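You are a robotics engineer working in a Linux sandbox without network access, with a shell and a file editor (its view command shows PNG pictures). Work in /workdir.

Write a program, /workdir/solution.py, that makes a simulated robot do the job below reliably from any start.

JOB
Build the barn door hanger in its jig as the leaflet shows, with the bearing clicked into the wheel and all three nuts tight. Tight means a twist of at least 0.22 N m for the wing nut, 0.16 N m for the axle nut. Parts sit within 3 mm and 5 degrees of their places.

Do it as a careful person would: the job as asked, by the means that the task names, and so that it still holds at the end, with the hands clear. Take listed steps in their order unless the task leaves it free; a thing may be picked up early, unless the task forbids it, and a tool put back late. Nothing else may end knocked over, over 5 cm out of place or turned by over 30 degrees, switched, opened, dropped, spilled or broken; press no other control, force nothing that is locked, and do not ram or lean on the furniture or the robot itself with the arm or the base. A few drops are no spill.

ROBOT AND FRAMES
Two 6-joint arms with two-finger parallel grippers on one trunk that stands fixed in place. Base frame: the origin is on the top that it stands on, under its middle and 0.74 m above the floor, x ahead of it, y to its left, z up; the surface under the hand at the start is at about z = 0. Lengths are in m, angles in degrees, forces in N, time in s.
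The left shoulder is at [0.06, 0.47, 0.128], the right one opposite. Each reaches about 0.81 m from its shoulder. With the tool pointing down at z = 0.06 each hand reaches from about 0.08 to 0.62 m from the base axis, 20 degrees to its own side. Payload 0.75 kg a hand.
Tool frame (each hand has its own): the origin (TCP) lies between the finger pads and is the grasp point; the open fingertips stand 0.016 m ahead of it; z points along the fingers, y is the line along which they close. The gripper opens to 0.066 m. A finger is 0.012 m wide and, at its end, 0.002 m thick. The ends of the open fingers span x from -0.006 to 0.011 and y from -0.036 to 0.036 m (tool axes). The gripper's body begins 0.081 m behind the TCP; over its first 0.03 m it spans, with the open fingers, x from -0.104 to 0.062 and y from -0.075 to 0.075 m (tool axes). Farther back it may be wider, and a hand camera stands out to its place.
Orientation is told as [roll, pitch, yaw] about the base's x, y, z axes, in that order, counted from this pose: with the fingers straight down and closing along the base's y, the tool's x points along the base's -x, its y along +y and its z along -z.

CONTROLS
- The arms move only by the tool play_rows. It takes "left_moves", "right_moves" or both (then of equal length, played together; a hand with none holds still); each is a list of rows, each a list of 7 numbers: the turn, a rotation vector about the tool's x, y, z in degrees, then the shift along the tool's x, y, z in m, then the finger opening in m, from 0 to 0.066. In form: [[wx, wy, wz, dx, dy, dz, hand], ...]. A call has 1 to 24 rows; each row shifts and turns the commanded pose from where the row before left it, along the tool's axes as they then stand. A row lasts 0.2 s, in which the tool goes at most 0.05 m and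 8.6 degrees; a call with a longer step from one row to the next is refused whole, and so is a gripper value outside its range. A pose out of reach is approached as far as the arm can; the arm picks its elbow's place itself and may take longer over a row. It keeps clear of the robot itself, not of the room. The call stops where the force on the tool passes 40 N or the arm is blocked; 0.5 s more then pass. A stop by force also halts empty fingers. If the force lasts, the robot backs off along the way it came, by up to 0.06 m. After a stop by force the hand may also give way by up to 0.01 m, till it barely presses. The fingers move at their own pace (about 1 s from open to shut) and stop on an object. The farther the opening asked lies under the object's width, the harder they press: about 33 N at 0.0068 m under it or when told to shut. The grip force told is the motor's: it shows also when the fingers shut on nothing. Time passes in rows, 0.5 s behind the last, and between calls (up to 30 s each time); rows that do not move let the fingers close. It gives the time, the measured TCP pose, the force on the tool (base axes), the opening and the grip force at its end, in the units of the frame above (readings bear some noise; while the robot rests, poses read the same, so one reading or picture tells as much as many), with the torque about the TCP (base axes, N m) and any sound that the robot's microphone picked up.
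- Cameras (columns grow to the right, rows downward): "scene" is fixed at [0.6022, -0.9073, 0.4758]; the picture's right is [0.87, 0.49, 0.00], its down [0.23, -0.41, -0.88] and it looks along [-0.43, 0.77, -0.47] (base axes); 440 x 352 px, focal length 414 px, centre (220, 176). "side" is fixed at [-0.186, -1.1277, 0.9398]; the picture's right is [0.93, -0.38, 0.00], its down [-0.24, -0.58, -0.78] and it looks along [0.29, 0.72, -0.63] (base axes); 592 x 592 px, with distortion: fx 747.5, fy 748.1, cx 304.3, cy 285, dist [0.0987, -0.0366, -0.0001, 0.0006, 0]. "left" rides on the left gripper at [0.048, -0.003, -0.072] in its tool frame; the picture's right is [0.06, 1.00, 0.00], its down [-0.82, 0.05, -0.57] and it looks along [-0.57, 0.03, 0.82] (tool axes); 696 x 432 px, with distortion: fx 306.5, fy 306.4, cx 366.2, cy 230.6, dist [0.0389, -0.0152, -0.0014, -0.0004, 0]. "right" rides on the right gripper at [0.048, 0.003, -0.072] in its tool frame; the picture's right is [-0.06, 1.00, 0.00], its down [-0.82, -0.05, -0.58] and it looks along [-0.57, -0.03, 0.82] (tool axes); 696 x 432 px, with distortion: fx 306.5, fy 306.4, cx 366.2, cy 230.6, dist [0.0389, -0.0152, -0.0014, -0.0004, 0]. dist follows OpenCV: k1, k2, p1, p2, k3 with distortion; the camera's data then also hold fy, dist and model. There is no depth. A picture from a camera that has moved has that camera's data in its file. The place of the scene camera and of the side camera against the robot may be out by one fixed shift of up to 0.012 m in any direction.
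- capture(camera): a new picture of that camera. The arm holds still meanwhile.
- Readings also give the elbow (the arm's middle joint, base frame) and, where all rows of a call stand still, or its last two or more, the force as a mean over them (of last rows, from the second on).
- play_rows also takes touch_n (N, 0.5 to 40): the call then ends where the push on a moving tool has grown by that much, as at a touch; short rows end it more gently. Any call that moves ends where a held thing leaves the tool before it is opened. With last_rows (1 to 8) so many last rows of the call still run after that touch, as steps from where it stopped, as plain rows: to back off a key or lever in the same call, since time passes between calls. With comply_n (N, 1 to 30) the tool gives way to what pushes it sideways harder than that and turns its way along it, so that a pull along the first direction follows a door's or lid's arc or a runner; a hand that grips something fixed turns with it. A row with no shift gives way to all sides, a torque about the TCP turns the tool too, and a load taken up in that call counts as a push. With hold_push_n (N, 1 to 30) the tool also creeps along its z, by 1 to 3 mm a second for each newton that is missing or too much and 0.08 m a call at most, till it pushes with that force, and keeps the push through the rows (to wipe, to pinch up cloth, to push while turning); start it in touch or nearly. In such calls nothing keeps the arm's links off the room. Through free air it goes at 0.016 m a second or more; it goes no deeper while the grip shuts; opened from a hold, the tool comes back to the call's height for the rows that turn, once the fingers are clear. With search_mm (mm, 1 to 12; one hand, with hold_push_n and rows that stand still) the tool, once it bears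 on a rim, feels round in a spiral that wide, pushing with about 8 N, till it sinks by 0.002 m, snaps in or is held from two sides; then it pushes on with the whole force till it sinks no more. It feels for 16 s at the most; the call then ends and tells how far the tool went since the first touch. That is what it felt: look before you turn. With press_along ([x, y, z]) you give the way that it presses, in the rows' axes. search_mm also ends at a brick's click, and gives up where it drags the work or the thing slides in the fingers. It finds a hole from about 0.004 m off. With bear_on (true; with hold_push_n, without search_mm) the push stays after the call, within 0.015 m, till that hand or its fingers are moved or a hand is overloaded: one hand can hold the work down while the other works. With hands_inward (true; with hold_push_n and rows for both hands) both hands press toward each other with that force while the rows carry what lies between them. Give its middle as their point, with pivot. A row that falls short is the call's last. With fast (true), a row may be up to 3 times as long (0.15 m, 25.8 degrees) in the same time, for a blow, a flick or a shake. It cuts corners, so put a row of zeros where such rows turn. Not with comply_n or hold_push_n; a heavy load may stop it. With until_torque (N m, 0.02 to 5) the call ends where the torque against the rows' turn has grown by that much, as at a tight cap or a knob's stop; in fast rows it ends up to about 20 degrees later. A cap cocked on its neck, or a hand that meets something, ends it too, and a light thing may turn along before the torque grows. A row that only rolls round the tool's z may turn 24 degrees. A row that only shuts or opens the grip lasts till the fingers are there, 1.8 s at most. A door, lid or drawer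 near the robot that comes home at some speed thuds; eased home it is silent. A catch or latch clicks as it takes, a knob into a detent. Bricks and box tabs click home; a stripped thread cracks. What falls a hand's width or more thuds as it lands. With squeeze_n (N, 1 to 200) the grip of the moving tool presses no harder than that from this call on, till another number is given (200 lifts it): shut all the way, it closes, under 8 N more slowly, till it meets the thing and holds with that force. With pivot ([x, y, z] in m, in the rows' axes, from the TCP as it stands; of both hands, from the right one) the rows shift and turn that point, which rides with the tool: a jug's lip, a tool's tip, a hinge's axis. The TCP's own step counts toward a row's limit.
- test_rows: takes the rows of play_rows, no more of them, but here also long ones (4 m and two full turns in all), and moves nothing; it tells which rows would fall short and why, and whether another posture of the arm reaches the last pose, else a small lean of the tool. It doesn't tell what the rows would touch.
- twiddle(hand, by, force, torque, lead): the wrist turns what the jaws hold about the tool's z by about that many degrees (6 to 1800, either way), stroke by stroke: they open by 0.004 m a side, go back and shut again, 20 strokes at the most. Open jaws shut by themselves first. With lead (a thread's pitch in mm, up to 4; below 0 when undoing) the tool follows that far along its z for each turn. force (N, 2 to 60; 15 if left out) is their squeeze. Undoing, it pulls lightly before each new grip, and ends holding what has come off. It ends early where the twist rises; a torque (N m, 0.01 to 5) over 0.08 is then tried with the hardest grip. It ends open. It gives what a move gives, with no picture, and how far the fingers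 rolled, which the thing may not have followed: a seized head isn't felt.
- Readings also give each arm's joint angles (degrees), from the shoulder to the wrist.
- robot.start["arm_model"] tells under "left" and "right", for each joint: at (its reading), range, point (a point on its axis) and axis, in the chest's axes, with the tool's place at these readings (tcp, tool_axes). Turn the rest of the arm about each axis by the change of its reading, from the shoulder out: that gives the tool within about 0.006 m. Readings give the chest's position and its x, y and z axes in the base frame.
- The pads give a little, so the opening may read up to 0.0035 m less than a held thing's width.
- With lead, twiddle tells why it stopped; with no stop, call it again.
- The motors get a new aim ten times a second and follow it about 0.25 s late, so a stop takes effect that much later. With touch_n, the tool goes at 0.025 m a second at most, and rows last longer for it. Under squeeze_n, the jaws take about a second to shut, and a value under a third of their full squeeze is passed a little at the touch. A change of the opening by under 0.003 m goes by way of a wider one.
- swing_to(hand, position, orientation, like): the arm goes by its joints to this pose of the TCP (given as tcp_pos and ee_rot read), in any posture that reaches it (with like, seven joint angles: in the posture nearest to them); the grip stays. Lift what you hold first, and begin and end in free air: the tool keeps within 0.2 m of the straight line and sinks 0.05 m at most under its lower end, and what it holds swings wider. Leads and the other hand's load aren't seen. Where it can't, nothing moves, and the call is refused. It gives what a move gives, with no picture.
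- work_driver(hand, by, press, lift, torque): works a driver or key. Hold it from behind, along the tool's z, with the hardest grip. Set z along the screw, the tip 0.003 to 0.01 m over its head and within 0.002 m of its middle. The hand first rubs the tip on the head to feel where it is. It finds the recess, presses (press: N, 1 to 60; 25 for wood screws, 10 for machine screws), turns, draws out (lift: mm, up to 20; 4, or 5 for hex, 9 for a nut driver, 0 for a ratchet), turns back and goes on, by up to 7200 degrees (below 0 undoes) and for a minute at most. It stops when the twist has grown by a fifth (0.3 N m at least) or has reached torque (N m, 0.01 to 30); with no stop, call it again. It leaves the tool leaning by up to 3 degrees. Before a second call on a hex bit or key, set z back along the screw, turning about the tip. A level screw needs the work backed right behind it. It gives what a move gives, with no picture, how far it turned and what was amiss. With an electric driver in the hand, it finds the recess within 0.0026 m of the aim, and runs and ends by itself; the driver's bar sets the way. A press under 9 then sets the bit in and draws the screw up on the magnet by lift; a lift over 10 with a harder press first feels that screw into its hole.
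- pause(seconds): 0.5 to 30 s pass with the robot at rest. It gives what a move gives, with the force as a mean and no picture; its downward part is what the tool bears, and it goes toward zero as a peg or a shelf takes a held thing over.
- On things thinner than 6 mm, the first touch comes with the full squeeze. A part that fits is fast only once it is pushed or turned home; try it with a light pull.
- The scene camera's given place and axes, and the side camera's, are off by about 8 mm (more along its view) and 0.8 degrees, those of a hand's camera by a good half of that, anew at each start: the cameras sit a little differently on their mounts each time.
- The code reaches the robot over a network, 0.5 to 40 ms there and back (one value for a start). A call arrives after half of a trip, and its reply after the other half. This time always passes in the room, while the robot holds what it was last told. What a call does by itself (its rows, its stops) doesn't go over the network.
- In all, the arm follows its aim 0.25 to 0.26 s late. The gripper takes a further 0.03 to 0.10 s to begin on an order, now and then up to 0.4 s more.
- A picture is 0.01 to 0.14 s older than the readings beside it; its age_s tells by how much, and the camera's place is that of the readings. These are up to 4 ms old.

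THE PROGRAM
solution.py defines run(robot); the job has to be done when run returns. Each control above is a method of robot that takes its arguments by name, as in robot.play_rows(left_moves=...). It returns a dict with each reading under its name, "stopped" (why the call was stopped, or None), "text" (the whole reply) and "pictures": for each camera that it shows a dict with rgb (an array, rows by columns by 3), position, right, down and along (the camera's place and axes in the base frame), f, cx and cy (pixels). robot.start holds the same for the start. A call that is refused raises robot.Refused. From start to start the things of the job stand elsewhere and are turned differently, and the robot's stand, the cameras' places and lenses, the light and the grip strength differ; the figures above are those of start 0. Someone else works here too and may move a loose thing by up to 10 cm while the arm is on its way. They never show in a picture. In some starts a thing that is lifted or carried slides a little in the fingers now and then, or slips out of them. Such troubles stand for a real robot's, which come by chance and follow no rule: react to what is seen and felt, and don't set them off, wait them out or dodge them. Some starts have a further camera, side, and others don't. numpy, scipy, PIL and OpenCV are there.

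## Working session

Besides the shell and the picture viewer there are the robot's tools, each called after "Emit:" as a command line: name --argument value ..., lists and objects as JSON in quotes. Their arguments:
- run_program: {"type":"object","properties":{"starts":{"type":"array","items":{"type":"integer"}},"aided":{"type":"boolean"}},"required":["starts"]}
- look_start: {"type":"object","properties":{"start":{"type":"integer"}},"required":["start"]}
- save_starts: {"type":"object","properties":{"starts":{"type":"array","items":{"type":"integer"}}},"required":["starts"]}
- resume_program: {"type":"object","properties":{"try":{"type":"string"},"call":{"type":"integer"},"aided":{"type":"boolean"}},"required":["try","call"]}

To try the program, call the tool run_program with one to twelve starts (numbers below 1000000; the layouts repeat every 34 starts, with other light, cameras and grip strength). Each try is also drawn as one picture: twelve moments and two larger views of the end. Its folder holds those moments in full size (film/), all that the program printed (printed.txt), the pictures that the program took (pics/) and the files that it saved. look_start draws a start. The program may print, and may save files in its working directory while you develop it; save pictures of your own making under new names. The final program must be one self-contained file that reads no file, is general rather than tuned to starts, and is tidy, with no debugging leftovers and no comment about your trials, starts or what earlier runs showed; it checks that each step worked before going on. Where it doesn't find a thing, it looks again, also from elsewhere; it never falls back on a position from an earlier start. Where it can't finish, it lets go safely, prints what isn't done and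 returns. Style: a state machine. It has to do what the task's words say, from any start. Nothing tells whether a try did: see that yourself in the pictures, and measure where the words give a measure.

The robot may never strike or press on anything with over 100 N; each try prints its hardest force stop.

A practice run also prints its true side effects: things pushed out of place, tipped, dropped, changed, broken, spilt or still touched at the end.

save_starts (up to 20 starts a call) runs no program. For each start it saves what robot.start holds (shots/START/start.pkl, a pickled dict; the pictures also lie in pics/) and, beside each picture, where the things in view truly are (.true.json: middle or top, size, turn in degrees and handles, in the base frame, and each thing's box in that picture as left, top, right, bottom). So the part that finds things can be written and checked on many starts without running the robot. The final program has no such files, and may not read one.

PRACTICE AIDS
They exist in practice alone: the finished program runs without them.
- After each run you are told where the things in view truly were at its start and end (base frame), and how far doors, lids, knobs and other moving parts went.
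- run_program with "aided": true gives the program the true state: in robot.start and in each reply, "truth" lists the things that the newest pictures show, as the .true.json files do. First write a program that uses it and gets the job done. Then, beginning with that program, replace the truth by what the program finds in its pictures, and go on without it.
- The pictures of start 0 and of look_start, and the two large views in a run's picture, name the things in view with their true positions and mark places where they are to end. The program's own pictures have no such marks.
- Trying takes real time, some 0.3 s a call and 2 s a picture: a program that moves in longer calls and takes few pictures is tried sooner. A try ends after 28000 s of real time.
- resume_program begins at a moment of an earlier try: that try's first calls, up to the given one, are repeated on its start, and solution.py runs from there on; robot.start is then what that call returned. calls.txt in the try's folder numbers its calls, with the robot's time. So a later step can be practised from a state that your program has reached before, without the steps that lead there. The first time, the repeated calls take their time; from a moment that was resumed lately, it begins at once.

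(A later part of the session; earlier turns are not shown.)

```bash
cd /workdir && sed -n 1170,1600p solution.py
```

```text
HAND_BALLS = np.array([[0, 0.04, -0.1, 0.037], [0, -0.04, -0.1, 0.037], [0.03, 0, -0.095, 0.033],
                       [-0.093, 0, -0.12, 0.035], [0, 0, -0.17, 0.04], [0, 0, -0.22, 0.04]])
NO_LOAD = np.zeros((0, 4))
KNUCKLES = np.array([[0, 0.019, -0.038], [0, -0.019, -0.038]])
LONGEST_STRETCH = 0.596
TURNING_STRETCH = 0.583     # an arm that is straighter than this turns a nut badly
TALL = 0.28                 # nothing on the bench stands higher
HOVER = 40 * MM
RELAY_COST = 4
MAP_HALF, MAP_STEP = 0.9, 0.01


class Room:
    """What is known of the bench: the jig, the loose parts, and where something tall may stand."""

    def __init__(self, arms):
        self.arms = arms
        self.jig = None
        self.parts = []
        self.rigour = 1.0       # share of the usual likeness that is asked of a part
        self.phantoms = []      # where a close look has found no such part
        self.misses = []        # grasps that have failed
        self.voids = []         # where nothing has borne a part that was to be set down
        self.mounted = []       # the steps that are done
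        self.bare = None        # map of the distance to anything unknown that is not bare bench
        self.open = None        # map of the distance to any large patch of that
        self.footing = None     # outline round what stands on the bench; beyond it, the floor may pass for bench

    def place(self, step):
        """The pose on the bench under a step's place in the jig."""
        return self.jig @ shift(step.x)

    def chart(self, views):
        """Draws the maps from the pictures of a survey."""
        def distances(blocked):
            outside, inside = (cv2.distanceTransform(np.uint8(mask), cv2.DIST_L2, 5) for mask in (~blocked, blocked))
            return (outside - inside) * MAP_STEP

        covered = ~np.any([bare_bench(view, MAP_HALF, MAP_STEP) for view in views], 0)
        x, y = np.meshgrid(span(MAP_HALF, MAP_STEP), span(MAP_HALF, MAP_STEP))
        cells = np.stack([x, y, 0 * x], -1)
        known = (gap_to_box(self.jig, JIG_HALF, cells) < 0.03) | (norm(cells, axis=-1) < 0.1)
        for arm in self.arms:
            known |= norm((cells - arm.shoulder)[..., :2], axis=-1) < 0.14
        strange = cv2.medianBlur(np.uint8(covered), 5) | covered
        disc = cv2.getStructuringElement(cv2.MORPH_ELLIPSE, (9, 9))
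        patches = cv2.morphologyEx(strange & ~known, cv2.MORPH_OPEN, disc)
        self.bare = distances(covered & (self.gaps(cells) > 0.025))
        self.open = distances(cv2.dilate(patches, np.ones((5, 5))) & strange > 0)
        standing = [POLE[0], *(arm.shoulder for arm in self.arms), *(part.pose[:3, 3] for part in self.parts),
                    *carry(self.jig, JIG_EDGES[:, :3])]
        self.footing = cv2.convexHull(np.float32([point[:2] for point in standing]))

    @staticmethod
    def read_map(chart, points):
        return lookup(chart, (points[:, :2] + MAP_HALF) / MAP_STEP)

    def risk(self, pose, load=NO_LOAD):
        """How near a hand at this pose and its load come to the pole, the arms' feet, tall things and the bench."""
        balls = np.vstack([HAND_BALLS, FINGER_BALLS, load])
        centres, radii, knuckles = carry(pose, balls[:, :3]), balls[:, 3], carry(pose, KNUCKLES)
        pole = gap_to_rod(*POLE, centres) - np.interp(centres[:, 2], [0.06, 0.14], [0.05, 0.028]) - radii
        tall = np.maximum(self.read_map(self.open, centres), centres[:, 2] - TALL) - radii
        low = centres[:, 2] - radii - 0.05 * (gap_to_box(self.jig, JIG_HALF, centres) < 0.02)
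        gaps = [pole - 0.03, np.maximum(tall, -0.05) / 2, low[:len(HAND_BALLS)] - 0.035]
        for arm in self.arms:
            gaps.append(gap_to_rod(arm.shoulder * [1, 1, 0], arm.shoulder, centres) - 0.06 - radii)
            gaps.append(2.5 * (norm((knuckles - arm.shoulder)[:, :2], axis=1) + 0.41 * knuckles[:, 2] - 0.171))
        return np.square(np.minimum(np.concatenate(gaps), 0) / 0.015).sum()

    def gaps(self, points, skip=None):
        """Level distance of points from the jig and the loose parts."""
        boxes = [(self.jig, BOARD), (self.jig, (JIG_HALF[0], 12 * MM))]
        boxes += [(self.place(step), STILE_HALF) for step in self.mounted[:1]]
        boxes += [(part.pose, BLOCK_HALF if part.kind is WASHER else part.kind.half)
                  for part in self.parts if part is not skip]
        return np.min([gap_to_box(pose, half, points) for pose, half in boxes], 0)

    def let_downs(self, part):
        """How often a close look has found no such part at its place."""
        return sum(other.kind is part.kind and apart(other.pose, part.pose) < 15 * MM for other in self.phantoms)

    def under_stile(self, part):
        """Whether the mounted stile would overhang a part or leave the fingers no room beside it."""
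        points = carry(part.pose, part.kind.solid())
        return part.kind is not STILE and gap_to_box(self.place(STEPS[0]), STILE_HALF, points).min() < 15 * MM

    def surface(self, point):
        """Height of what a loose part would lie on."""
        layers = [(self.jig, BOARD, 12 * MM), (self.jig, FRAME, STRAP_TOP)]
        layers += [(self.place(step), STILE_HALF, step.seat + STILE.height) for step in self.mounted[:1]]
        return max([0] + [z for pose, half, z in layers if gap_to_box(pose, half, point) < 0])

    def resting_place(self, view, point, kind):
        """Pose of a part whose face is seen in line with a point."""
        for z in (STRAP_TOP + STILE.height, STRAP_TOP, 12 * MM, RIDGE_TOP if kind is WASHER else 0):
            place = view.behind(point, z + kind.face)
            if self.surface(place) > z - 0.5 * MM:
                break
        return shift(*place[:2], z)

    def headroom(self, point, radius):
        """The height at which a thing of that radius passes over all that lies round a point."""
        gap = gap_to_box(self.jig, (0.115, 0), point) - radius
        return np.interp(gap, [0.04, 0.09], [80 * MM, 42 * MM])

    def route(self, arm, goal, load=NO_LOAD, hang=FINGERTIP, radius=0.05):
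        """The safest poses that lead round the shoulder to a goal, for a tool with something hanging under it."""
        start, end = arm.polar(arm.pose), arm.polar(goal)
        ways = [self.way(arm, [start, end], hang, radius)]
        for swerve, via in ((0, 0.36), (0, 0.27), (0.25, 0.6), (-0.25, 0.6), (0.45, 0.6), (-0.45, 0.6)):
            corners = [np.r_[corner[0] + swerve, np.clip(corner[1], 0.22, via), corner[2:]] for corner in (start, end)]
            ways.append(self.way(arm, [start, *corners, end], hang, radius))
        return min(ways, key=lambda way: max(self.risk(pose, load) for pose in way) + 0.01 * len(way)) + [goal]

    def way(self, arm, corners, hang, radius):
        scales = np.array([0.08, 0.038, 0.038, 7.5 * DEG, 6 * DEG, 6 * DEG])
        legs = [np.linspace(a, b, int((abs(b - a) / scales).max()) + 1, endpoint=False)
                for a, b in zip(corners, corners[1:])]
        poses = []
        for polar in np.vstack(legs + [corners[-1]]):
            polar[2] = max(polar[2], hang + self.headroom(arm.from_polar(*polar)[:3, 3], radius))
            while arm.stretch(arm.from_polar(*polar)) > LONGEST_STRETCH:
                polar[1] -= 2 * MM
            poses.append(arm.from_polar(*polar))
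        return poses


@dataclass
class Option:
    """A tool pose for some purpose, and how awkward it is."""
    cost: float
    arm: Arm
    pose: np.ndarray
    stroke: float = 0.0         # how far the wrist may roll from it
    outlook: np.ndarray = None  # a pose beside it from which to look
    hold: np.ndarray = None     # the pose in the tool's frame that a toppled nut is taken to have

    def descent(self):
        return [self.pose @ shift(z=-HOVER), self.pose]


def ranked(options):
    return sorted(options, key=lambda option: option.cost)


def awkwardness(room, arm, pose, load=NO_LOAD):
    """Infinite beyond the arm's reach; else it grows near obstacles, near its limits and with the wrist's roll."""
    joints, stretch = arm.joints_for(pose), arm.stretch(pose)
    margin = np.minimum(joints - JOINT_LOW, JOINT_HIGH - joints).min()
    if stretch > LONGEST_STRETCH or margin < 0:
        return np.inf
    strain = (max(stretch - 0.57, 0) / 0.026)**2 + (max(7 * DEG - margin, 0) / (5 * DEG))**2
    return room.risk(pose, load) + strain + 0.08 * abs(joints[5])


def viewpoints(room, arm, target, distance, yaw):
    """Tool poses from which the hand's camera sees a point, as near to a distance and yaw as can be."""
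    sight = np.array([-np.sin(17 * DEG), 0, np.cos(17 * DEG)])
    heading = arm.heading(make_pose(target))
    options = []
    for lean, turn, farther in product(np.arange(5) * 12 * DEG, span(180 * DEG, 30 * DEG), (0, 0.05, 0.12, 0.2)):
        pose = (make_pose(target) @ spin(heading) @ pitch(-lean) @ spin(yaw + turn - heading) @ FINGERS_DOWN
                @ make_pose(-arm.mount[:3, 3] - (distance + farther) * sight))
        if pose[2, 3] > 0.095:
            options.append(Option(awkwardness(room, arm, pose) + lean + abs(turn) + 6 * farther, arm, pose))
    return ranked(option for option in options if option.cost < 12)


def grasp_pose(part, turn, lean):
    """The tool round a part, turned against it and leaning about the line along which the fingers close."""
    kind = part.kind
    return (part.pose @ shift(z=kind.tip + 3 * MM * abs(np.sin(lean))) @ spin(turn) @ FINGERS_DOWN @ pitch(lean)
            @ shift(-kind.ahead, 0, -FINGERTIP))


def opening_round(width):
    return min(OPEN, width + 13 * MM)


def crowding(room, pose, width, part=None):
    """The cost of how near fingers that are open round a width come to other things."""
    reach = opening_round(width) / 2
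    fingers = lattice([-5 * MM, 11 * MM], [-reach - 7 * MM, -reach, reach, reach + 7 * MM], [0, FINGERTIP])
    return np.interp(room.gaps(carry(pose, fingers), part).min() / MM, [-20, -3, 0, 8], [14, 6, 2, 0])


def setbacks(room, arm, pose):
    """The cost of how often a grasp like this one has failed."""
    return 2.5 * sum(apart(pose, miss.pose) < 15 * MM and abs(wrap(yaw_of(pose) - yaw_of(miss.pose), np.pi)) < 10 * DEG
                     and lean_of(pose) > lean_of(miss.pose) - 12 * DEG for miss in room.misses if miss.arm is arm)


def grasps(room, arm, part):
    """Tool poses round a loose part. A wing nut that lies close by something can be taken from tip to tip."""
    kind = part.kind
    turns = np.arange(0, TURN, {STILE: np.pi, WING_NUT: np.pi / 2}.get(kind, 15 * DEG))

    def option(turn, lean):
        pose = grasp_pose(part, turn, lean)
        cost = max(awkwardness(room, arm, pose), awkwardness(room, arm, pose @ shift(z=-HOVER)))
        if cost == np.inf:
            return Option(cost, arm, pose)
        cost += crowding(room, pose, kind.girth(inv(pose) @ part.pose), part) + setbacks(room, arm, pose)
        askew = 3 * abs(wrap(turn, np.pi)) if part.pose[2, 3] == RIDGE_TOP else 0
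        return Option(cost + askew + (8 if kind is STILE else 5) * abs(lean), arm, pose)

    return ranked(best for lean in span(40 * DEG, 10 * DEG)
                  for best in ranked(option(turn, lean) for turn in turns)[:4 if kind is WING_NUT else 2]
                  if best.cost < np.inf)


def tip_grasps(room, nut):
    """Tool poses round a toppled wing nut. They lean toward its top, and the opposite lean will stand it up."""
    options = []
    for arm, (turn, most, back), share in product(room.arms, ((0, 35, -53), (180, -50, 38)), np.linspace(0, 1, 6)):
        lean = share * most * DEG
        pose = nut @ spin(turn * DEG) @ FINGERS_DOWN @ pitch(lean) @ shift((7 * lean - 3.6) * MM, 0, -FINGERTIP)
        upright = shift(z=WING_TIPS) @ spin(90 * DEG) @ FINGERS_DOWN @ pitch(back * DEG) @ shift(-3.6 * MM, 0, -12 * MM)
        cost = awkwardness(room, arm, shift(z=20 * MM) @ pose) + crowding(room, pose, 2 * WING_NUT.radius)
        cost += setbacks(room, arm, pose) + 8 * abs(most * DEG - lean)
        options.append(Option(cost, arm, pose, hold=inv(upright)))
    return ranked(option for option in options if option.cost < 20)


def outlook(room, arm, tool, kind, hold):
    """From a tool pose that has the held part on its studs, one from which the camera sees past the part."""
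    rim = kind.width / 2 + 20 * MM * lean_of(hold)
    asides = [(-rim - 7 * MM, 0, 0), (-rim - 2 * MM, 0, 0.5)]
    if kind is STILE:
        along = carry(hold, [STILE_HOLES[0], 0, 0])[0] - 20 * MM
        asides = [(along, -60 * MM, 0), (along, 60 * MM, 0.1), (0, -60 * MM, 0.5), (0, 60 * MM, 0.6)]
    options = []
    for x, y, cost in asides:
        pose = shift(*tool[:2, :2] @ [x, y], 20 * MM) @ tool
        options.append(Option(cost + awkwardness(room, arm, pose, kind.balls(hold)), arm, pose))
    return ranked(options)[0]


def mounts(room, arm, step, hold):
    """Tool poses that bring a held part over its studs; for a nut, each is the outset of a stroke."""
    place = room.jig @ shift(step.x, 0, step.top)
    if step.lead and (lean_of(hold) > 4 * DEG or step.kind.girth(hold) > step.kind.width):
        return []
    if step.kind is STILE:
        poses = [place @ inv(hold)]
    else:
        straight = arm.polar(place @ inv(hold))[3]
        poses = [place @ spin(straight - roll) @ inv(hold) for roll in span(160 * DEG, 10 * DEG)]
    overreach = max(arm.stretch(poses[0]) - TURNING_STRETCH, 0) / MM if step.lead else 0
    costs = [awkwardness(room, arm, shift(z=12 * MM) @ pose) + overreach for pose in poses]
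    strokes = {WING_NUT: [22], AXLE_NUT: [30, 24, 18, 12, 6]}.get(step.kind, [0])
    options = []
    for i, pose in enumerate(poses):
        if costs[i] < np.inf:
            look = outlook(room, arm, pose, step.kind, hold)
            options += [Option(max(look.cost, *costs[i:i + count + 1]) + 0.04 * (strokes[0] - count), arm, pose,
                               count * 10 * DEG, look.pose) for count in strokes if i + count < len(poses)]
    return ranked(option for option in options if option.cost < 12)


def upright_mounts(room, arm, step):
    """The same for a part that is held straight from above."""
    part = Part(step.kind, np.eye(4))
    return ranked(option for turn in (0, np.pi) for option in mounts(room, arm, step, inv(grasp_pose(part, turn, 0))))


def picks(room, step, part):
    """Grasps of a part, each with the cost of mounting it or else of setting it down on the way."""
    options = []
    for arm in room.arms:
        for grasp in grasps(room, arm, part)[:10]:
            onward = mounts(room, arm, step, inv(grasp.pose) @ part.pose)
            options.append(Option(grasp.cost + min([RELAY_COST] + [o.cost for o in onward[:1]]), arm, grasp.pose))
    return ranked(options)


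def relays(room, arm, step, hold):
    """Tool poses that set a held part down on bare bench where it can be taken up well for its step."""
    kind, held = step.kind, arm.pose @ hold
    onward = [mount for taker in room.arms for mount in upright_mounts(room, taker, step)[:1]]
    outline = lattice(span(kind.half[0], kind.half[0] / 4), span(kind.half[1], kind.half[1]), [0])
    options = []
    for x, y in lattice(span(0.6, 0.03), span(0.6, 0.03)):
        beyond = max(-cv2.pointPolygonTest(room.footing, (x, y), True), 0)
        near = [mount for mount in onward if 0.2 < norm([x, y] - mount.arm.shoulder[:2]) < 0.555]
        if not near or beyond > 0.09 or any(apart(shift(x, y), void) < 0.15 for void in room.voids):
            continue
        for yaw in np.arange(12) * 30 * DEG:
            spot = shift(x, y) @ spin(yaw)
            points = carry(spot, outline)
            gap = min(room.gaps(points).min(), room.read_map(room.bare, points).min() + 0.01)
            if gap > 0.02 and (kind is STILE or gap_to_box(room.place(STEPS[0]), STILE_HALF, points).min() > 0.04):
                taking = min(mount.cost + awkwardness(room, mount.arm, grasp_pose(Part(kind, spot), turn, 0))
                             for mount, turn in product(near, (0, np.pi)))
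                cost = (awkwardness(room, arm, shift(z=HOVER) @ spot @ inv(hold), kind.balls(hold)) + taking
                        + 0.03 / gap + 2 * apart(spot, held) + 40 * beyond)
                options.append(Option(cost, arm, spot @ inv(hold)))
    best = ranked(option for option in options if option.cost < np.inf)[:12]
    for option in best:
        option.cost += min([20] + [pick.cost for pick in picks(room, step, Part(kind, option.pose @ hold))])
    return ranked(best)


# ----------------------------------------------------------------- the job

class State(Enum):
    SURVEY = auto()         # photograph the whole bench
    CALIBRATE = auto()      # find the jig and the arms' errors
    TAKE_STOCK = auto()     # find the loose parts in the survey
    CHOOSE = auto()         # choose a part, an arm and a grasp
    APPROACH = auto()       # look at the part from close by
    SEARCH = auto()         # look round for a part that is not where it was
    GRASP = auto()
    PICK_TOPPLED = auto()   # take up a wing nut that lies on its side
    RELAY = auto()          # set the part down where it can be taken up better
    AIM = auto()            # measure the stud and the held part
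    INSERT = auto()
    SCREW = auto()
    TIGHTEN = auto()
    RELEASE = auto()
    CHECK = auto()          # see whether the part has reached its seat
    CLICK = auto()          # press the bearing home
    REGRIP = auto()         # take hold of a part that is on its stud
    RECOVER = auto()
    FINISH = auto()
    DONE = auto()


class Hopeless(Exception):
    """The job cannot be finished."""


class Job:
    """The state machine. Each state is a method of its name that returns the next state."""

    VISITS = {State.SURVEY: 4, State.APPROACH: 16, State.PICK_TOPPLED: 8, State.AIM: 10, State.CLICK: 4,
              State.REGRIP: 4, State.RECOVER: 12}

    def __init__(self, robot):
        self.robot = robot
        self.arms = [Arm(robot, side) for side in ("left", "right")]
        self.room = Room(self.arms)
        self.calibration = None
        self.views = []
        self.done = self.room.mounted
        self.visits = Counter()
        self.step = STEPS[0]    # the step whose part is being handled
        self.part = None        # the loose part in question
        self.plan = None        # the option being carried out
        self.hold = None        # the held part's pose in the tool's frame
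        self.place = None       # where the part sits on top of its studs
        self.on_stud = False    # whether the hand is down at a stud
        self.turns, self.tight = 0.0, False
        self.lost_at = None     # where to look for a missing part
        self.toppled = None     # where a wing nut lies on its side

    @property
    def to_do(self):
        return STEPS[len(self.done):]

    def run(self, state=State.SURVEY):
        while state is not State.DONE:
            try:
                self.visits[state] += 1
                if self.visits[state] > self.VISITS.get(state, np.inf):
                    raise Hopeless(f"too many tries to {state.name.lower()}")
                state = getattr(self, state.name.lower())()
            except (Trouble, self.robot.Refused) as trouble:
                print(f"{state.name.lower()}: {trouble}")
                state = State.RECOVER
            except Hopeless as reason:
                print(f"giving up at the {self.step.name}: {reason}")
                state = State.FINISH

    # Moving about

    def park(self, arm):
        polar = arm.polar(arm.pose)
        rest = arm.from_polar(-10 * DEG * arm.inward, 0.27, 0.32, np.clip(polar[3], -90 * DEG, 90 * DEG))
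        if norm(rest[:3, 3] - arm.pose[:3, 3]) > 0.06:
            arm.follow(self.room.route(arm, rest))

    def use(self, arm):
        """Gets the other arm out of this one's way."""
        if arm is not self.arm:
            self.park(self.arm)
            self.arm = arm

    def route(self, arm, goal):
        if self.hold is None:
            return self.room.route(arm, goal)
        kind = self.step.kind
        return self.room.route(arm, goal, kind.balls(self.hold), arm.pose[2, 3] - self.underside(), kind.radius)

    def first_allowed(self, options, poses_of=lambda option: [option.pose]):
        """The best option whose poses, and the way to them, are free of the robot itself."""
        for option in options[:12]:
            self.use(option.arm)
            first, *rest = poses_of(option)
            if option.arm.allows(self.route(option.arm, first) + rest):
                return option
        return None

    def travel(self, arm, goal):
        self.use(arm)
        arm.follow(self.route(arm, goal), 0.045 if self.hold is None else 0.03)
        if norm(arm.pose[:3, 3] - goal[:3, 3]) > 25 * MM:
            raise Trouble("the arm fell short of its goal")

    def look_at(self, target, distance, yaw, arms):
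        """A picture of a point by whichever of the arms sees it best; None if none does."""
        option = self.first_allowed(ranked(option for arm in arms
                                           for option in viewpoints(self.room, arm, target, distance, yaw(arm))))
        if option is None:
            return None
        option.arm.grip = OPEN
        self.travel(option.arm, option.pose)
        return self.arm.look()

    # Getting to know the bench

    def survey(self):
        def station(arm, heading):
            return arm.from_polar(heading * arm.inward, 0.29, 0.32, -90 * DEG * arm.inward, -15 * DEG * arm.inward)

        headings = (np.arange(9) * 18 - 10 + 6 * (self.visits[State.SURVEY] % 3 - 1)) * DEG
        for arm in self.arms:
            arm.grip = 0.0
            arm.follow([station(arm, arm.heading(arm.pose) * arm.inward), station(arm, headings[0])], 0.045)
```

```bash
cd /workdir && sed -n 1600,2030p solution.py
```

```text
            arm.follow([station(arm, arm.heading(arm.pose) * arm.inward), station(arm, headings[0])], 0.045)
        self.views = []
        for arm in self.arms:
            views = []
            for heading in headings[::-1]:
                arm.follow([station(arm, heading)], 0.045)
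                views.append(arm.look())
            arm.bench = bench_colour(views)
            self.views += views
        return State.TAKE_STOCK if self.calibration else State.CALIBRATE

    def calibrate(self):
        view, self.room.jig = find_jig(self.views)
        self.room.chart(self.views)
        calibration = Calibration(self.arms, self.room.jig)
        for arm in sorted(self.arms, key=lambda one: one is not view.arm):
            for distance, share, turn in ((0.26, 0, 90), (0.26, 0.5, -90), (0.18, 1, 0), (0.17, 1, 90)):
                jig = calibration.jig
                end = min((STUDS[0].x, STUDS[2].x), key=lambda x: arm.stretch(jig @ shift(x) @ FINGERS_DOWN))
                along = arm.heading(jig) + wrap(yaw_of(jig) - arm.heading(jig), np.pi)
                view = self.look_at(carry(jig, [share * end, 0, STRAP_TOP]), distance,
                                    lambda one: along + turn * DEG * one.inward, [arm])
                if view is not None:
                    self.sight_jig(calibration, view)
        if len(calibration.sightings) < 3:
            return State.SURVEY
        for view in self.views:
            view.arm.correct(view)
            if view.shows(view.project(carry(calibration.jig, JIG_EDGES[:, :3]))).mean() > 0.5:
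                self.sight_jig(calibration, view)
        self.calibration = calibration
        return State.TAKE_STOCK

    def sight_jig(self, calibration, view):
        found = fit_jig(view, align_jig(view, calibration.jig, 70 * MM, 8 * DEG)[1])
        if not calibration.sightings:
            found = fit_jig(view, right_way_round(view, found.pose))
        if found.support > 0.4:
            calibration.add(view, found)
            calibration.solve()
            self.room.jig = calibration.jig

    def take_stock(self):
        for view in self.views:
            view.arm.correct(view)
        wanted = [step.kind for step in self.to_do]
        self.room.parts = find_parts(self.views, self.room, wanted)
        self.room.chart(self.views)
        if WING_NUT in wanted and self.visits[State.CHOOSE]:
            self.toppled = find_toppled(self.views, self.room)
        return State.CHOOSE

    # Fetching a part

    def choose(self):
        if not self.to_do:
            return State.FINISH
        if self.toppled is not None and self.to_do[0].kind is WING_NUT:
            self.step = self.to_do[0]
            return State.PICK_TOPPLED
        in_the_way = [part for part in self.room.parts if not self.done and self.room.under_stile(part)][:1]
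        self.step = next(step for step in self.to_do if not in_the_way or step.kind is in_the_way[0].kind)
        choices = [(self.first_allowed(picks(self.room, self.step, part), Option.descent), part)
                   for part in in_the_way or self.room.parts if part.kind is self.step.kind]
        choices = [(option, part) for option, part in choices if option and option.cost < 14 / self.room.rigour**2]
        if not choices:
            self.room.rigour *= 0.8
            self.park(self.arm)
            return State.SURVEY
        self.plan, self.part = min(choices, key=lambda choice: choice[0].cost)
        return State.APPROACH

    def approach(self):
        arm, part = self.plan.arm, self.part
        arm.grip = OPEN
        self.travel(arm, self.plan.pose @ shift(z=-HOVER))
        pose = find_close(arm.look(), part, self.room.rigour)
        if pose is None:
            self.room.parts.remove(part)
            self.room.phantoms.append(part)
            self.room.misses.append(self.plan)
            self.lost_at = part.pose[:3, 3]
            return State.SEARCH
        grasp = pose @ inv(part.pose) @ self.plan.pose
        as_planned = apart(grasp, self.plan.pose) < 12 * MM and abs(yaw_of(inv(grasp) @ self.plan.pose)) < 12 * DEG
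        part.pose, self.plan.pose = pose, grasp
        return State.GRASP if as_planned and self.first_allowed([self.plan], Option.descent) else State.CHOOSE

    def search(self):
        wanted = [step.kind for step in self.to_do]
        for turn in (0, 90 * DEG, -90 * DEG):
            view = self.look_at(self.lost_at * [1, 1, 0], 0.34, lambda arm: arm.heading(make_pose(self.lost_at)) + turn,
                                self.arms)
            found = find_parts([view], self.room, wanted) if view else []
            new = [part for part in found if part.kind is self.step.kind
                   and all(apart(part.pose, known.pose) > 15 * MM for known in self.room.parts)]
            self.room.parts += new
            if view and self.step.kind is WING_NUT:
                self.toppled = find_toppled([view], self.room)
            if new or self.toppled is not None:
                break
        return State.CHOOSE

    def grasp(self):
        arm, part, kind = self.arm, self.part, self.part.kind
        self.take(part.pose, kind.height - kind.tip + 10 * MM)
        self.room.parts.remove(part)
        arm.move(arm.pose @ shift(z=-HOVER), 0.02)
        self.measure_hold()
        return self.onward()

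    def pick_toppled(self):
        self.lost_at = self.toppled[:3, 3]
        view = self.look_at(self.lost_at, 0.15, lambda arm: arm.heading(self.toppled), self.arms)
        self.toppled = find_toppled([view], self.room) if view else None
        if self.toppled is None:
            return State.SEARCH
        self.plan = self.first_allowed(tip_grasps(self.room, self.toppled),
                                       lambda option: [shift(z=HOVER) @ option.pose, option.pose])
        if self.plan is None:
            raise Hopeless("it has toppled where no hand gets at it")
        self.travel(self.arm, shift(z=HOVER) @ self.plan.pose)
        self.take(self.plan.pose @ self.plan.hold, 25 * MM)
        self.toppled = None
        self.arm.rise(HOVER)
        return State.RELAY

    def take(self, pose, height):
        """Comes down from a height to the planned grasp, and takes hold of the part that has this pose."""
        arm, kind = self.arm, self.step.kind
        self.room.misses.append(self.plan)
        above = shift(z=height) @ self.plan.pose
        arm.grip = opening_round(kind.girth(inv(self.plan.pose) @ pose))
        arm.move(above)
        arm.settle(above[:3, 3])
        if arm.sink(self.plan.pose[:3, 3]):
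            arm.settle(self.plan.pose[:3, 3], 3 * MM)
        else:
            arm.ease()
        if norm(arm.pose[:3, 3] - self.plan.pose[:3, 3]) > 5 * MM:
            raise Trouble(f"the fingers did not get down round the {kind.name}")
        self.close_on(pose)
        self.room.misses.pop()

    def onward(self):
        return State.AIM if self.step is self.to_do[0] and self.holding() else State.RELAY

    def close_on(self, pose):
        """Shuts the fingers on the part; a little higher if they meet what it lies on."""
        arm, kind, opening = self.arm, self.step.kind, self.arm.grip
        width = kind.girth(inv(arm.pose) @ pose)
        arm.set_grip(0)
        for _ in range(3):
            if arm.opening > width + 2 * MM:
                arm.set_grip(opening)
                arm.nudge([0, 0, 1.2 * MM])
                arm.set_grip(0)
        if not arm.holds(width):
            raise Trouble(f"the fingers closed to {arm.opening / MM:.0f} mm, not on the {kind.name}")
        self.hold = inv(arm.pose) @ pose
        self.hold[1, 3] = 0

    def loaded(self):
        """Whether the part is still between the fingers in any way."""
        return self.hold is not None and self.arm.grip == 0 and self.arm.opening > 1 * MM

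    def holding(self):
        """Whether they have it as it was taken."""
        return self.loaded() and self.arm.holds(self.step.kind.girth(self.hold))

    def measure_hold(self):
        """Finds how the part lies between the fingers; returns the picture with the part masked."""
        arm, kind = self.arm, self.step.kind
        view = arm.look()
        if not self.holding():
            raise Trouble(f"the {kind.name} has slipped")
        found = refine_held(view, kind, arm.pose, self.hold)
        if found.support > 0.3:
            self.hold = inv(arm.pose) @ found.pose
        view.hide_solid(carry(arm.pose @ self.hold, kind.solid()))
        return view

    def relay(self):
        arm, kind = self.arm, self.step.kind
        plan = self.first_allowed(relays(self.room, arm, self.step, self.hold),
                                  lambda option: [shift(z=25 * MM) @ option.pose, option.pose])
        if plan is None:
            raise Hopeless("there is no place to set it down")
        self.travel(arm, shift(z=25 * MM) @ plan.pose)
        if arm.sink(plan.pose[:3, 3] - [0, 0, 10 * MM], gently=7 * MM, load=4):
            self.room.voids.append(plan.pose)
            raise Trouble(f"nothing bears the {kind.name} there")
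        arm.ease()
        self.room.parts.append(Part(kind, levelled(arm.pose @ self.hold, 0)))
        self.hold = None
        arm.set_grip(opening_round(arm.opening))
        arm.rise(HOVER)
        return State.CHOOSE

    # Mounting it

    def aim(self):
        arm, step = self.arm, self.step

        def poses_of(option):
            rolled = [option.pose @ spin(roll) for roll in np.linspace(0, option.stroke, 1 + int(option.stroke * 1.5))]
            return [option.outlook] + rolled

        self.plan = self.first_allowed(mounts(self.room, arm, step, self.hold), poses_of)
        if self.plan is None or (self.plan.cost > RELAY_COST and not self.visits[State.RELAY]):
            return State.RELAY
        self.travel(arm, self.plan.outlook)
        jig = sight_studs(self.measure_hold(), self.room.jig, step, self.done)
        if jig is None:
            raise Trouble("the stud does not show")
        self.place = levelled(jig @ shift(step.x, 0, step.top), step.top)
        turn = 0 if step.kind is STILE else yaw_of(inv(self.place) @ self.plan.pose @ self.hold)
        self.plan.pose = self.place @ spin(turn) @ inv(self.hold)
        arm.move(shift(z=17 * MM) @ self.plan.pose)
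        arm.move(shift(z=11 * MM) @ self.plan.pose)
        return State.INSERT

    def underside(self):
        return (self.arm.pose @ self.hold)[2, 3]

    def insert(self):
        arm, step = self.arm, self.step
        arm.sink(self.plan.pose[:3, 3] - [0, 0, 5 * MM], gently=8 * MM)
        if self.underside() > step.top - 3.5 * MM:
            down = arm.pose[:3, :3].T @ [0, 0, -1]
            arm.play([arm.shift_row()] * 2, hold_push_n=8, search_mm=4, press_along=down.tolist())
        if self.underside() > step.top - 3.5 * MM or apart(arm.pose @ self.hold, self.place) > 6 * MM:
            arm.rise(step.top + 20 * MM - self.underside())
            return State.RELAY if self.visits[State.INSERT] % 3 == 0 else State.AIM
        self.on_stud, self.turns, self.tight = True, 0.0, False
        return self.lower()

    def lower(self):
        arm, step = self.arm, self.step
        goal = arm.pose[:3, 3] + [0, 0, step.let_go - self.underside()]
        if step.lead:
            if arm.push < 8:
                arm.sink(goal, stride=1.3 * MM, steer=0.3 * MM)
            return State.SCREW
        if not arm.sink(goal, stride=6 * MM, load=8, steer=0.4 * MM):
            arm.ease()
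        return State.RELEASE

    def roll(self, angle, each=22.5 * DEG, **options):
        """Turns the held nut down its thread; tells whether its twist has stopped that."""
        arm, count = self.arm, int(np.ceil(angle / each - 0.01))
        row = [0, 0, angle / count / DEG, 0, 0, self.step.lead * angle / count / TURN, arm.grip]
        before = arm.joints[5]
        stopped = arm.play([row] * count, **options)
        self.turns += (arm.joints[5] - before) / TURN
        if stopped and "torque" not in stopped and "blocked" not in stopped:
            raise Trouble(stopped)
        return bool(stopped)

    def rolled(self):
        """How far the wrist has come from the outset of its stroke."""
        return self.arm.joints[5] - self.arm.joints_for(self.plan.pose)[5]

    def roll_back(self, underside, most=np.inf):
        """Lets go of the nut, rolls the wrist back and takes hold again at the nut's height."""
        arm, kind = self.arm, self.step.kind
        period = np.pi if kind is WING_NUT else 30 * DEG
        angle = min(most, int((self.rolled() + 5 * DEG) / period) * period)
        arm.grip = 2 * kind.radius + 10 * MM
        count = max(1, int(np.ceil(angle / (22.5 * DEG) - 0.01)))
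        arm.play_through([arm.shift_row()] + [[0, 0, -angle / count / DEG, 0, 0, 0, arm.grip]] * count)
        tips = max(self.step.seat + kind.tip, underside + 0.5 * MM)
        over_stud = self.place[:2, 3] - kind.ahead * arm.pose[:2, 0]
        arm.settle(np.r_[over_stud, tips + FINGERTIP], np.array([1.4, 2.2, 2]) * MM)
        arm.relax()
        arm.set_grip(0)
        if not self.holding():
            raise Trouble(f"the fingers closed to {arm.opening / MM:.0f} mm, not on the {kind.name}")

    def screw(self):
        """Runs the nut down, stroke by stroke, till its twist rises on the seat."""
        arm, step = self.arm, self.step
        end = self.plan.stroke - (20 * DEG if step.kind is WING_NUT else 0)
        first, before = self.underside(), self.turns
        for _ in range(int(10 * TURN / min(end, np.pi))):
            if self.roll(max(end - self.rolled(), 10 * DEG), until_torque=0.15) and self.turns > FEWEST_TURNS:
                return State.TIGHTEN
            if apart(arm.pose, self.place) > 9 * MM or self.turns > before + 8:
                break
            if self.turns < before + 1.1 * end / TURN:
                arm.ease(3.5 * MM)
            self.roll_back(first - step.lead * (self.turns - before))
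        raise Trouble(f"the {step.name} does not run down")

    def tighten(self):
        step, stroke = self.step, self.plan.stroke
        for _ in range(3):
            if self.rolled() > stroke - 45 * DEG:
                self.roll_back(step.seat, np.pi)
            angle = np.clip(stroke - self.rolled(), 10 * DEG, 60 * DEG)
            self.tight = self.roll(angle, 3 * DEG, until_torque=step.twist)
            if self.tight:
                break
        return State.RELEASE

    def release(self):
        arm, step = self.arm, self.step
        self.hold = None
        arm.set_grip(opening_round(step.kind.width))
        arm.rise(step.top + FINGERTIP + 14 * MM - arm.pose[2, 3])
        self.on_stud = False
        return State.CHECK

    def check(self):
        arm, step = self.arm, self.step
        arm.grip = OPEN
        upright = shift(z=12 * MM) @ arm.from_polar(*arm.polar(arm.pose)[:4]) @ shift(20 * MM)
        as_it_is = shift(z=12 * MM) @ arm.pose @ shift(20 * MM)
        self.travel(arm, upright if awkwardness(self.room, arm, upright) < 1.5 else as_it_is)
        view = arm.look()
        jig = sight_studs(view, self.room.jig, step, self.done + [step])
        jig = self.room.jig if jig is None else jig
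        found = find_on_stud(view, jig, step)
        if found is None:
            self.lost_at = carry(jig, [step.x, 0, 0])
            return State.SEARCH
        height = min((inv(jig) @ found)[2, 3], step.top - 3 * MM)
        self.place = levelled(jig @ shift(step.x, 0, step.top), step.top)
        self.part = Part(step.kind, levelled(found, height))
        high = height > step.seat + 4 * MM
        if step.kind is BEARING and "snap" not in arm.heard:
            stuck = height > step.seat + 9 * MM or (high and self.visits[State.CLICK] > self.visits[State.REGRIP])
            return State.REGRIP if stuck else State.CLICK
        if not self.tight if step.lead else high:
            return State.REGRIP
        print(f"{step.name}: done")
        self.done.append(step)
        self.turns = 0.0
        self.visits.clear()
        self.room.rigour, self.room.phantoms, self.room.misses = 1.0, [], []
        return State.CHOOSE

    def plan_upright(self):
        """Chooses a pose for the empty hand, upright over the part on its stud."""
        arms = sorted(self.arms, key=lambda one: one is not self.arm)
        options = [option for arm in arms for option in upright_mounts(self.room, arm, self.step)[:6]]
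        self.plan = self.first_allowed(options)
        if self.plan is None:
            raise Hopeless("no hand gets over its stud")

    def come_over_stud(self, tool):
        over = shift(z=self.step.top + FINGERTIP + 8 * MM - tool[2, 3]) @ tool
        self.travel(self.arm, shift(z=8 * MM) @ over)
        self.arm.move(over)
        self.on_stud = True

    def click(self):
        """Presses the bearing down with both fingertips, one on each side of the axle."""
        self.plan_upright()
        arm, step = self.arm, self.step
        tool = (make_pose(self.part.pose[:3, 3] * [1, 1, 0], self.plan.pose[:3, :3])
                @ shift(-3.5 * MM, 0, -step.seat - step.kind.height - FINGERTIP))
        arm.grip = 24 * MM
        self.come_over_stud(tool)
        arm.sink(tool[:3, 3] + [0, 0, 9 * MM])
        arm.sink(tool[:3, 3] - [0, 0, 5 * MM], stride=1.5 * MM, load=4 + 6 * self.visits[State.CLICK], steer=0.3 * MM)
        arm.rise(step.top + FINGERTIP + 14 * MM - arm.pose[2, 3])
        self.on_stud = False
        return State.CHECK

    def regrip(self):
        """Takes hold of a part on its stud to bring it down, or, if that has not helped, to begin with it anew."""
        self.plan_upright()
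        arm, step, part = self.arm, self.step, self.part
        turn = yaw_of(inv(part.pose) @ self.plan.pose @ FINGERS_DOWN)
        if step.kind in (STILE, WING_NUT):
            turn = np.pi * np.floor(turn / np.pi + 0.1)
        tool = grasp_pose(part, turn, 0)
        arm.grip = opening_round(step.kind.width)
        self.come_over_stud(tool)
        if not arm.sink(tool[:3, 3]):
            arm.ease()
        self.close_on(part.pose)
        if step.lead or self.visits[State.REGRIP] % 2:
            return self.lower()
        arm.rise(step.top + 20 * MM - self.underside())
        self.on_stud = False
        return State.RELAY

    # When things go wrong, and the end

    def recover(self):
        arm = self.arm
        arm.set_grip(arm.grip)
        if self.on_stud:
            return State.RELEASE
        if self.loaded():
            arm.rise(20 * MM)
            return self.onward()
        lost = self.hold is not None
        self.hold, self.tight, self.lost_at = None, False, arm.pose[:3, 3]
        arm.set_grip(max(arm.grip, opening_round(arm.opening) * (arm.grip == 0)))
        arm.rise(min(HOVER, 0.11 - arm.pose[2, 3]))
        if not self.calibration:
            return State.SURVEY
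        if lost:
            return State.CHECK if apart(arm.pose, self.room.place(self.step)) < 40 * MM else State.SEARCH
        return State.CHOOSE

    def finish(self):
        for _ in range(3):
            try:
                if self.on_stud:
                    self.release()
                elif self.loaded():
                    self.relay()
                self.park(self.arm)
                break
            except (Trouble, Hopeless, self.robot.Refused) as trouble:
                print(f"finish: {trouble}")
        missing = [step.name for step in self.to_do]
        print("not done: " + ", ".join(missing) if missing else "the hanger is built")
        return State.DONE


def run(robot):
    Job(robot).run()
```

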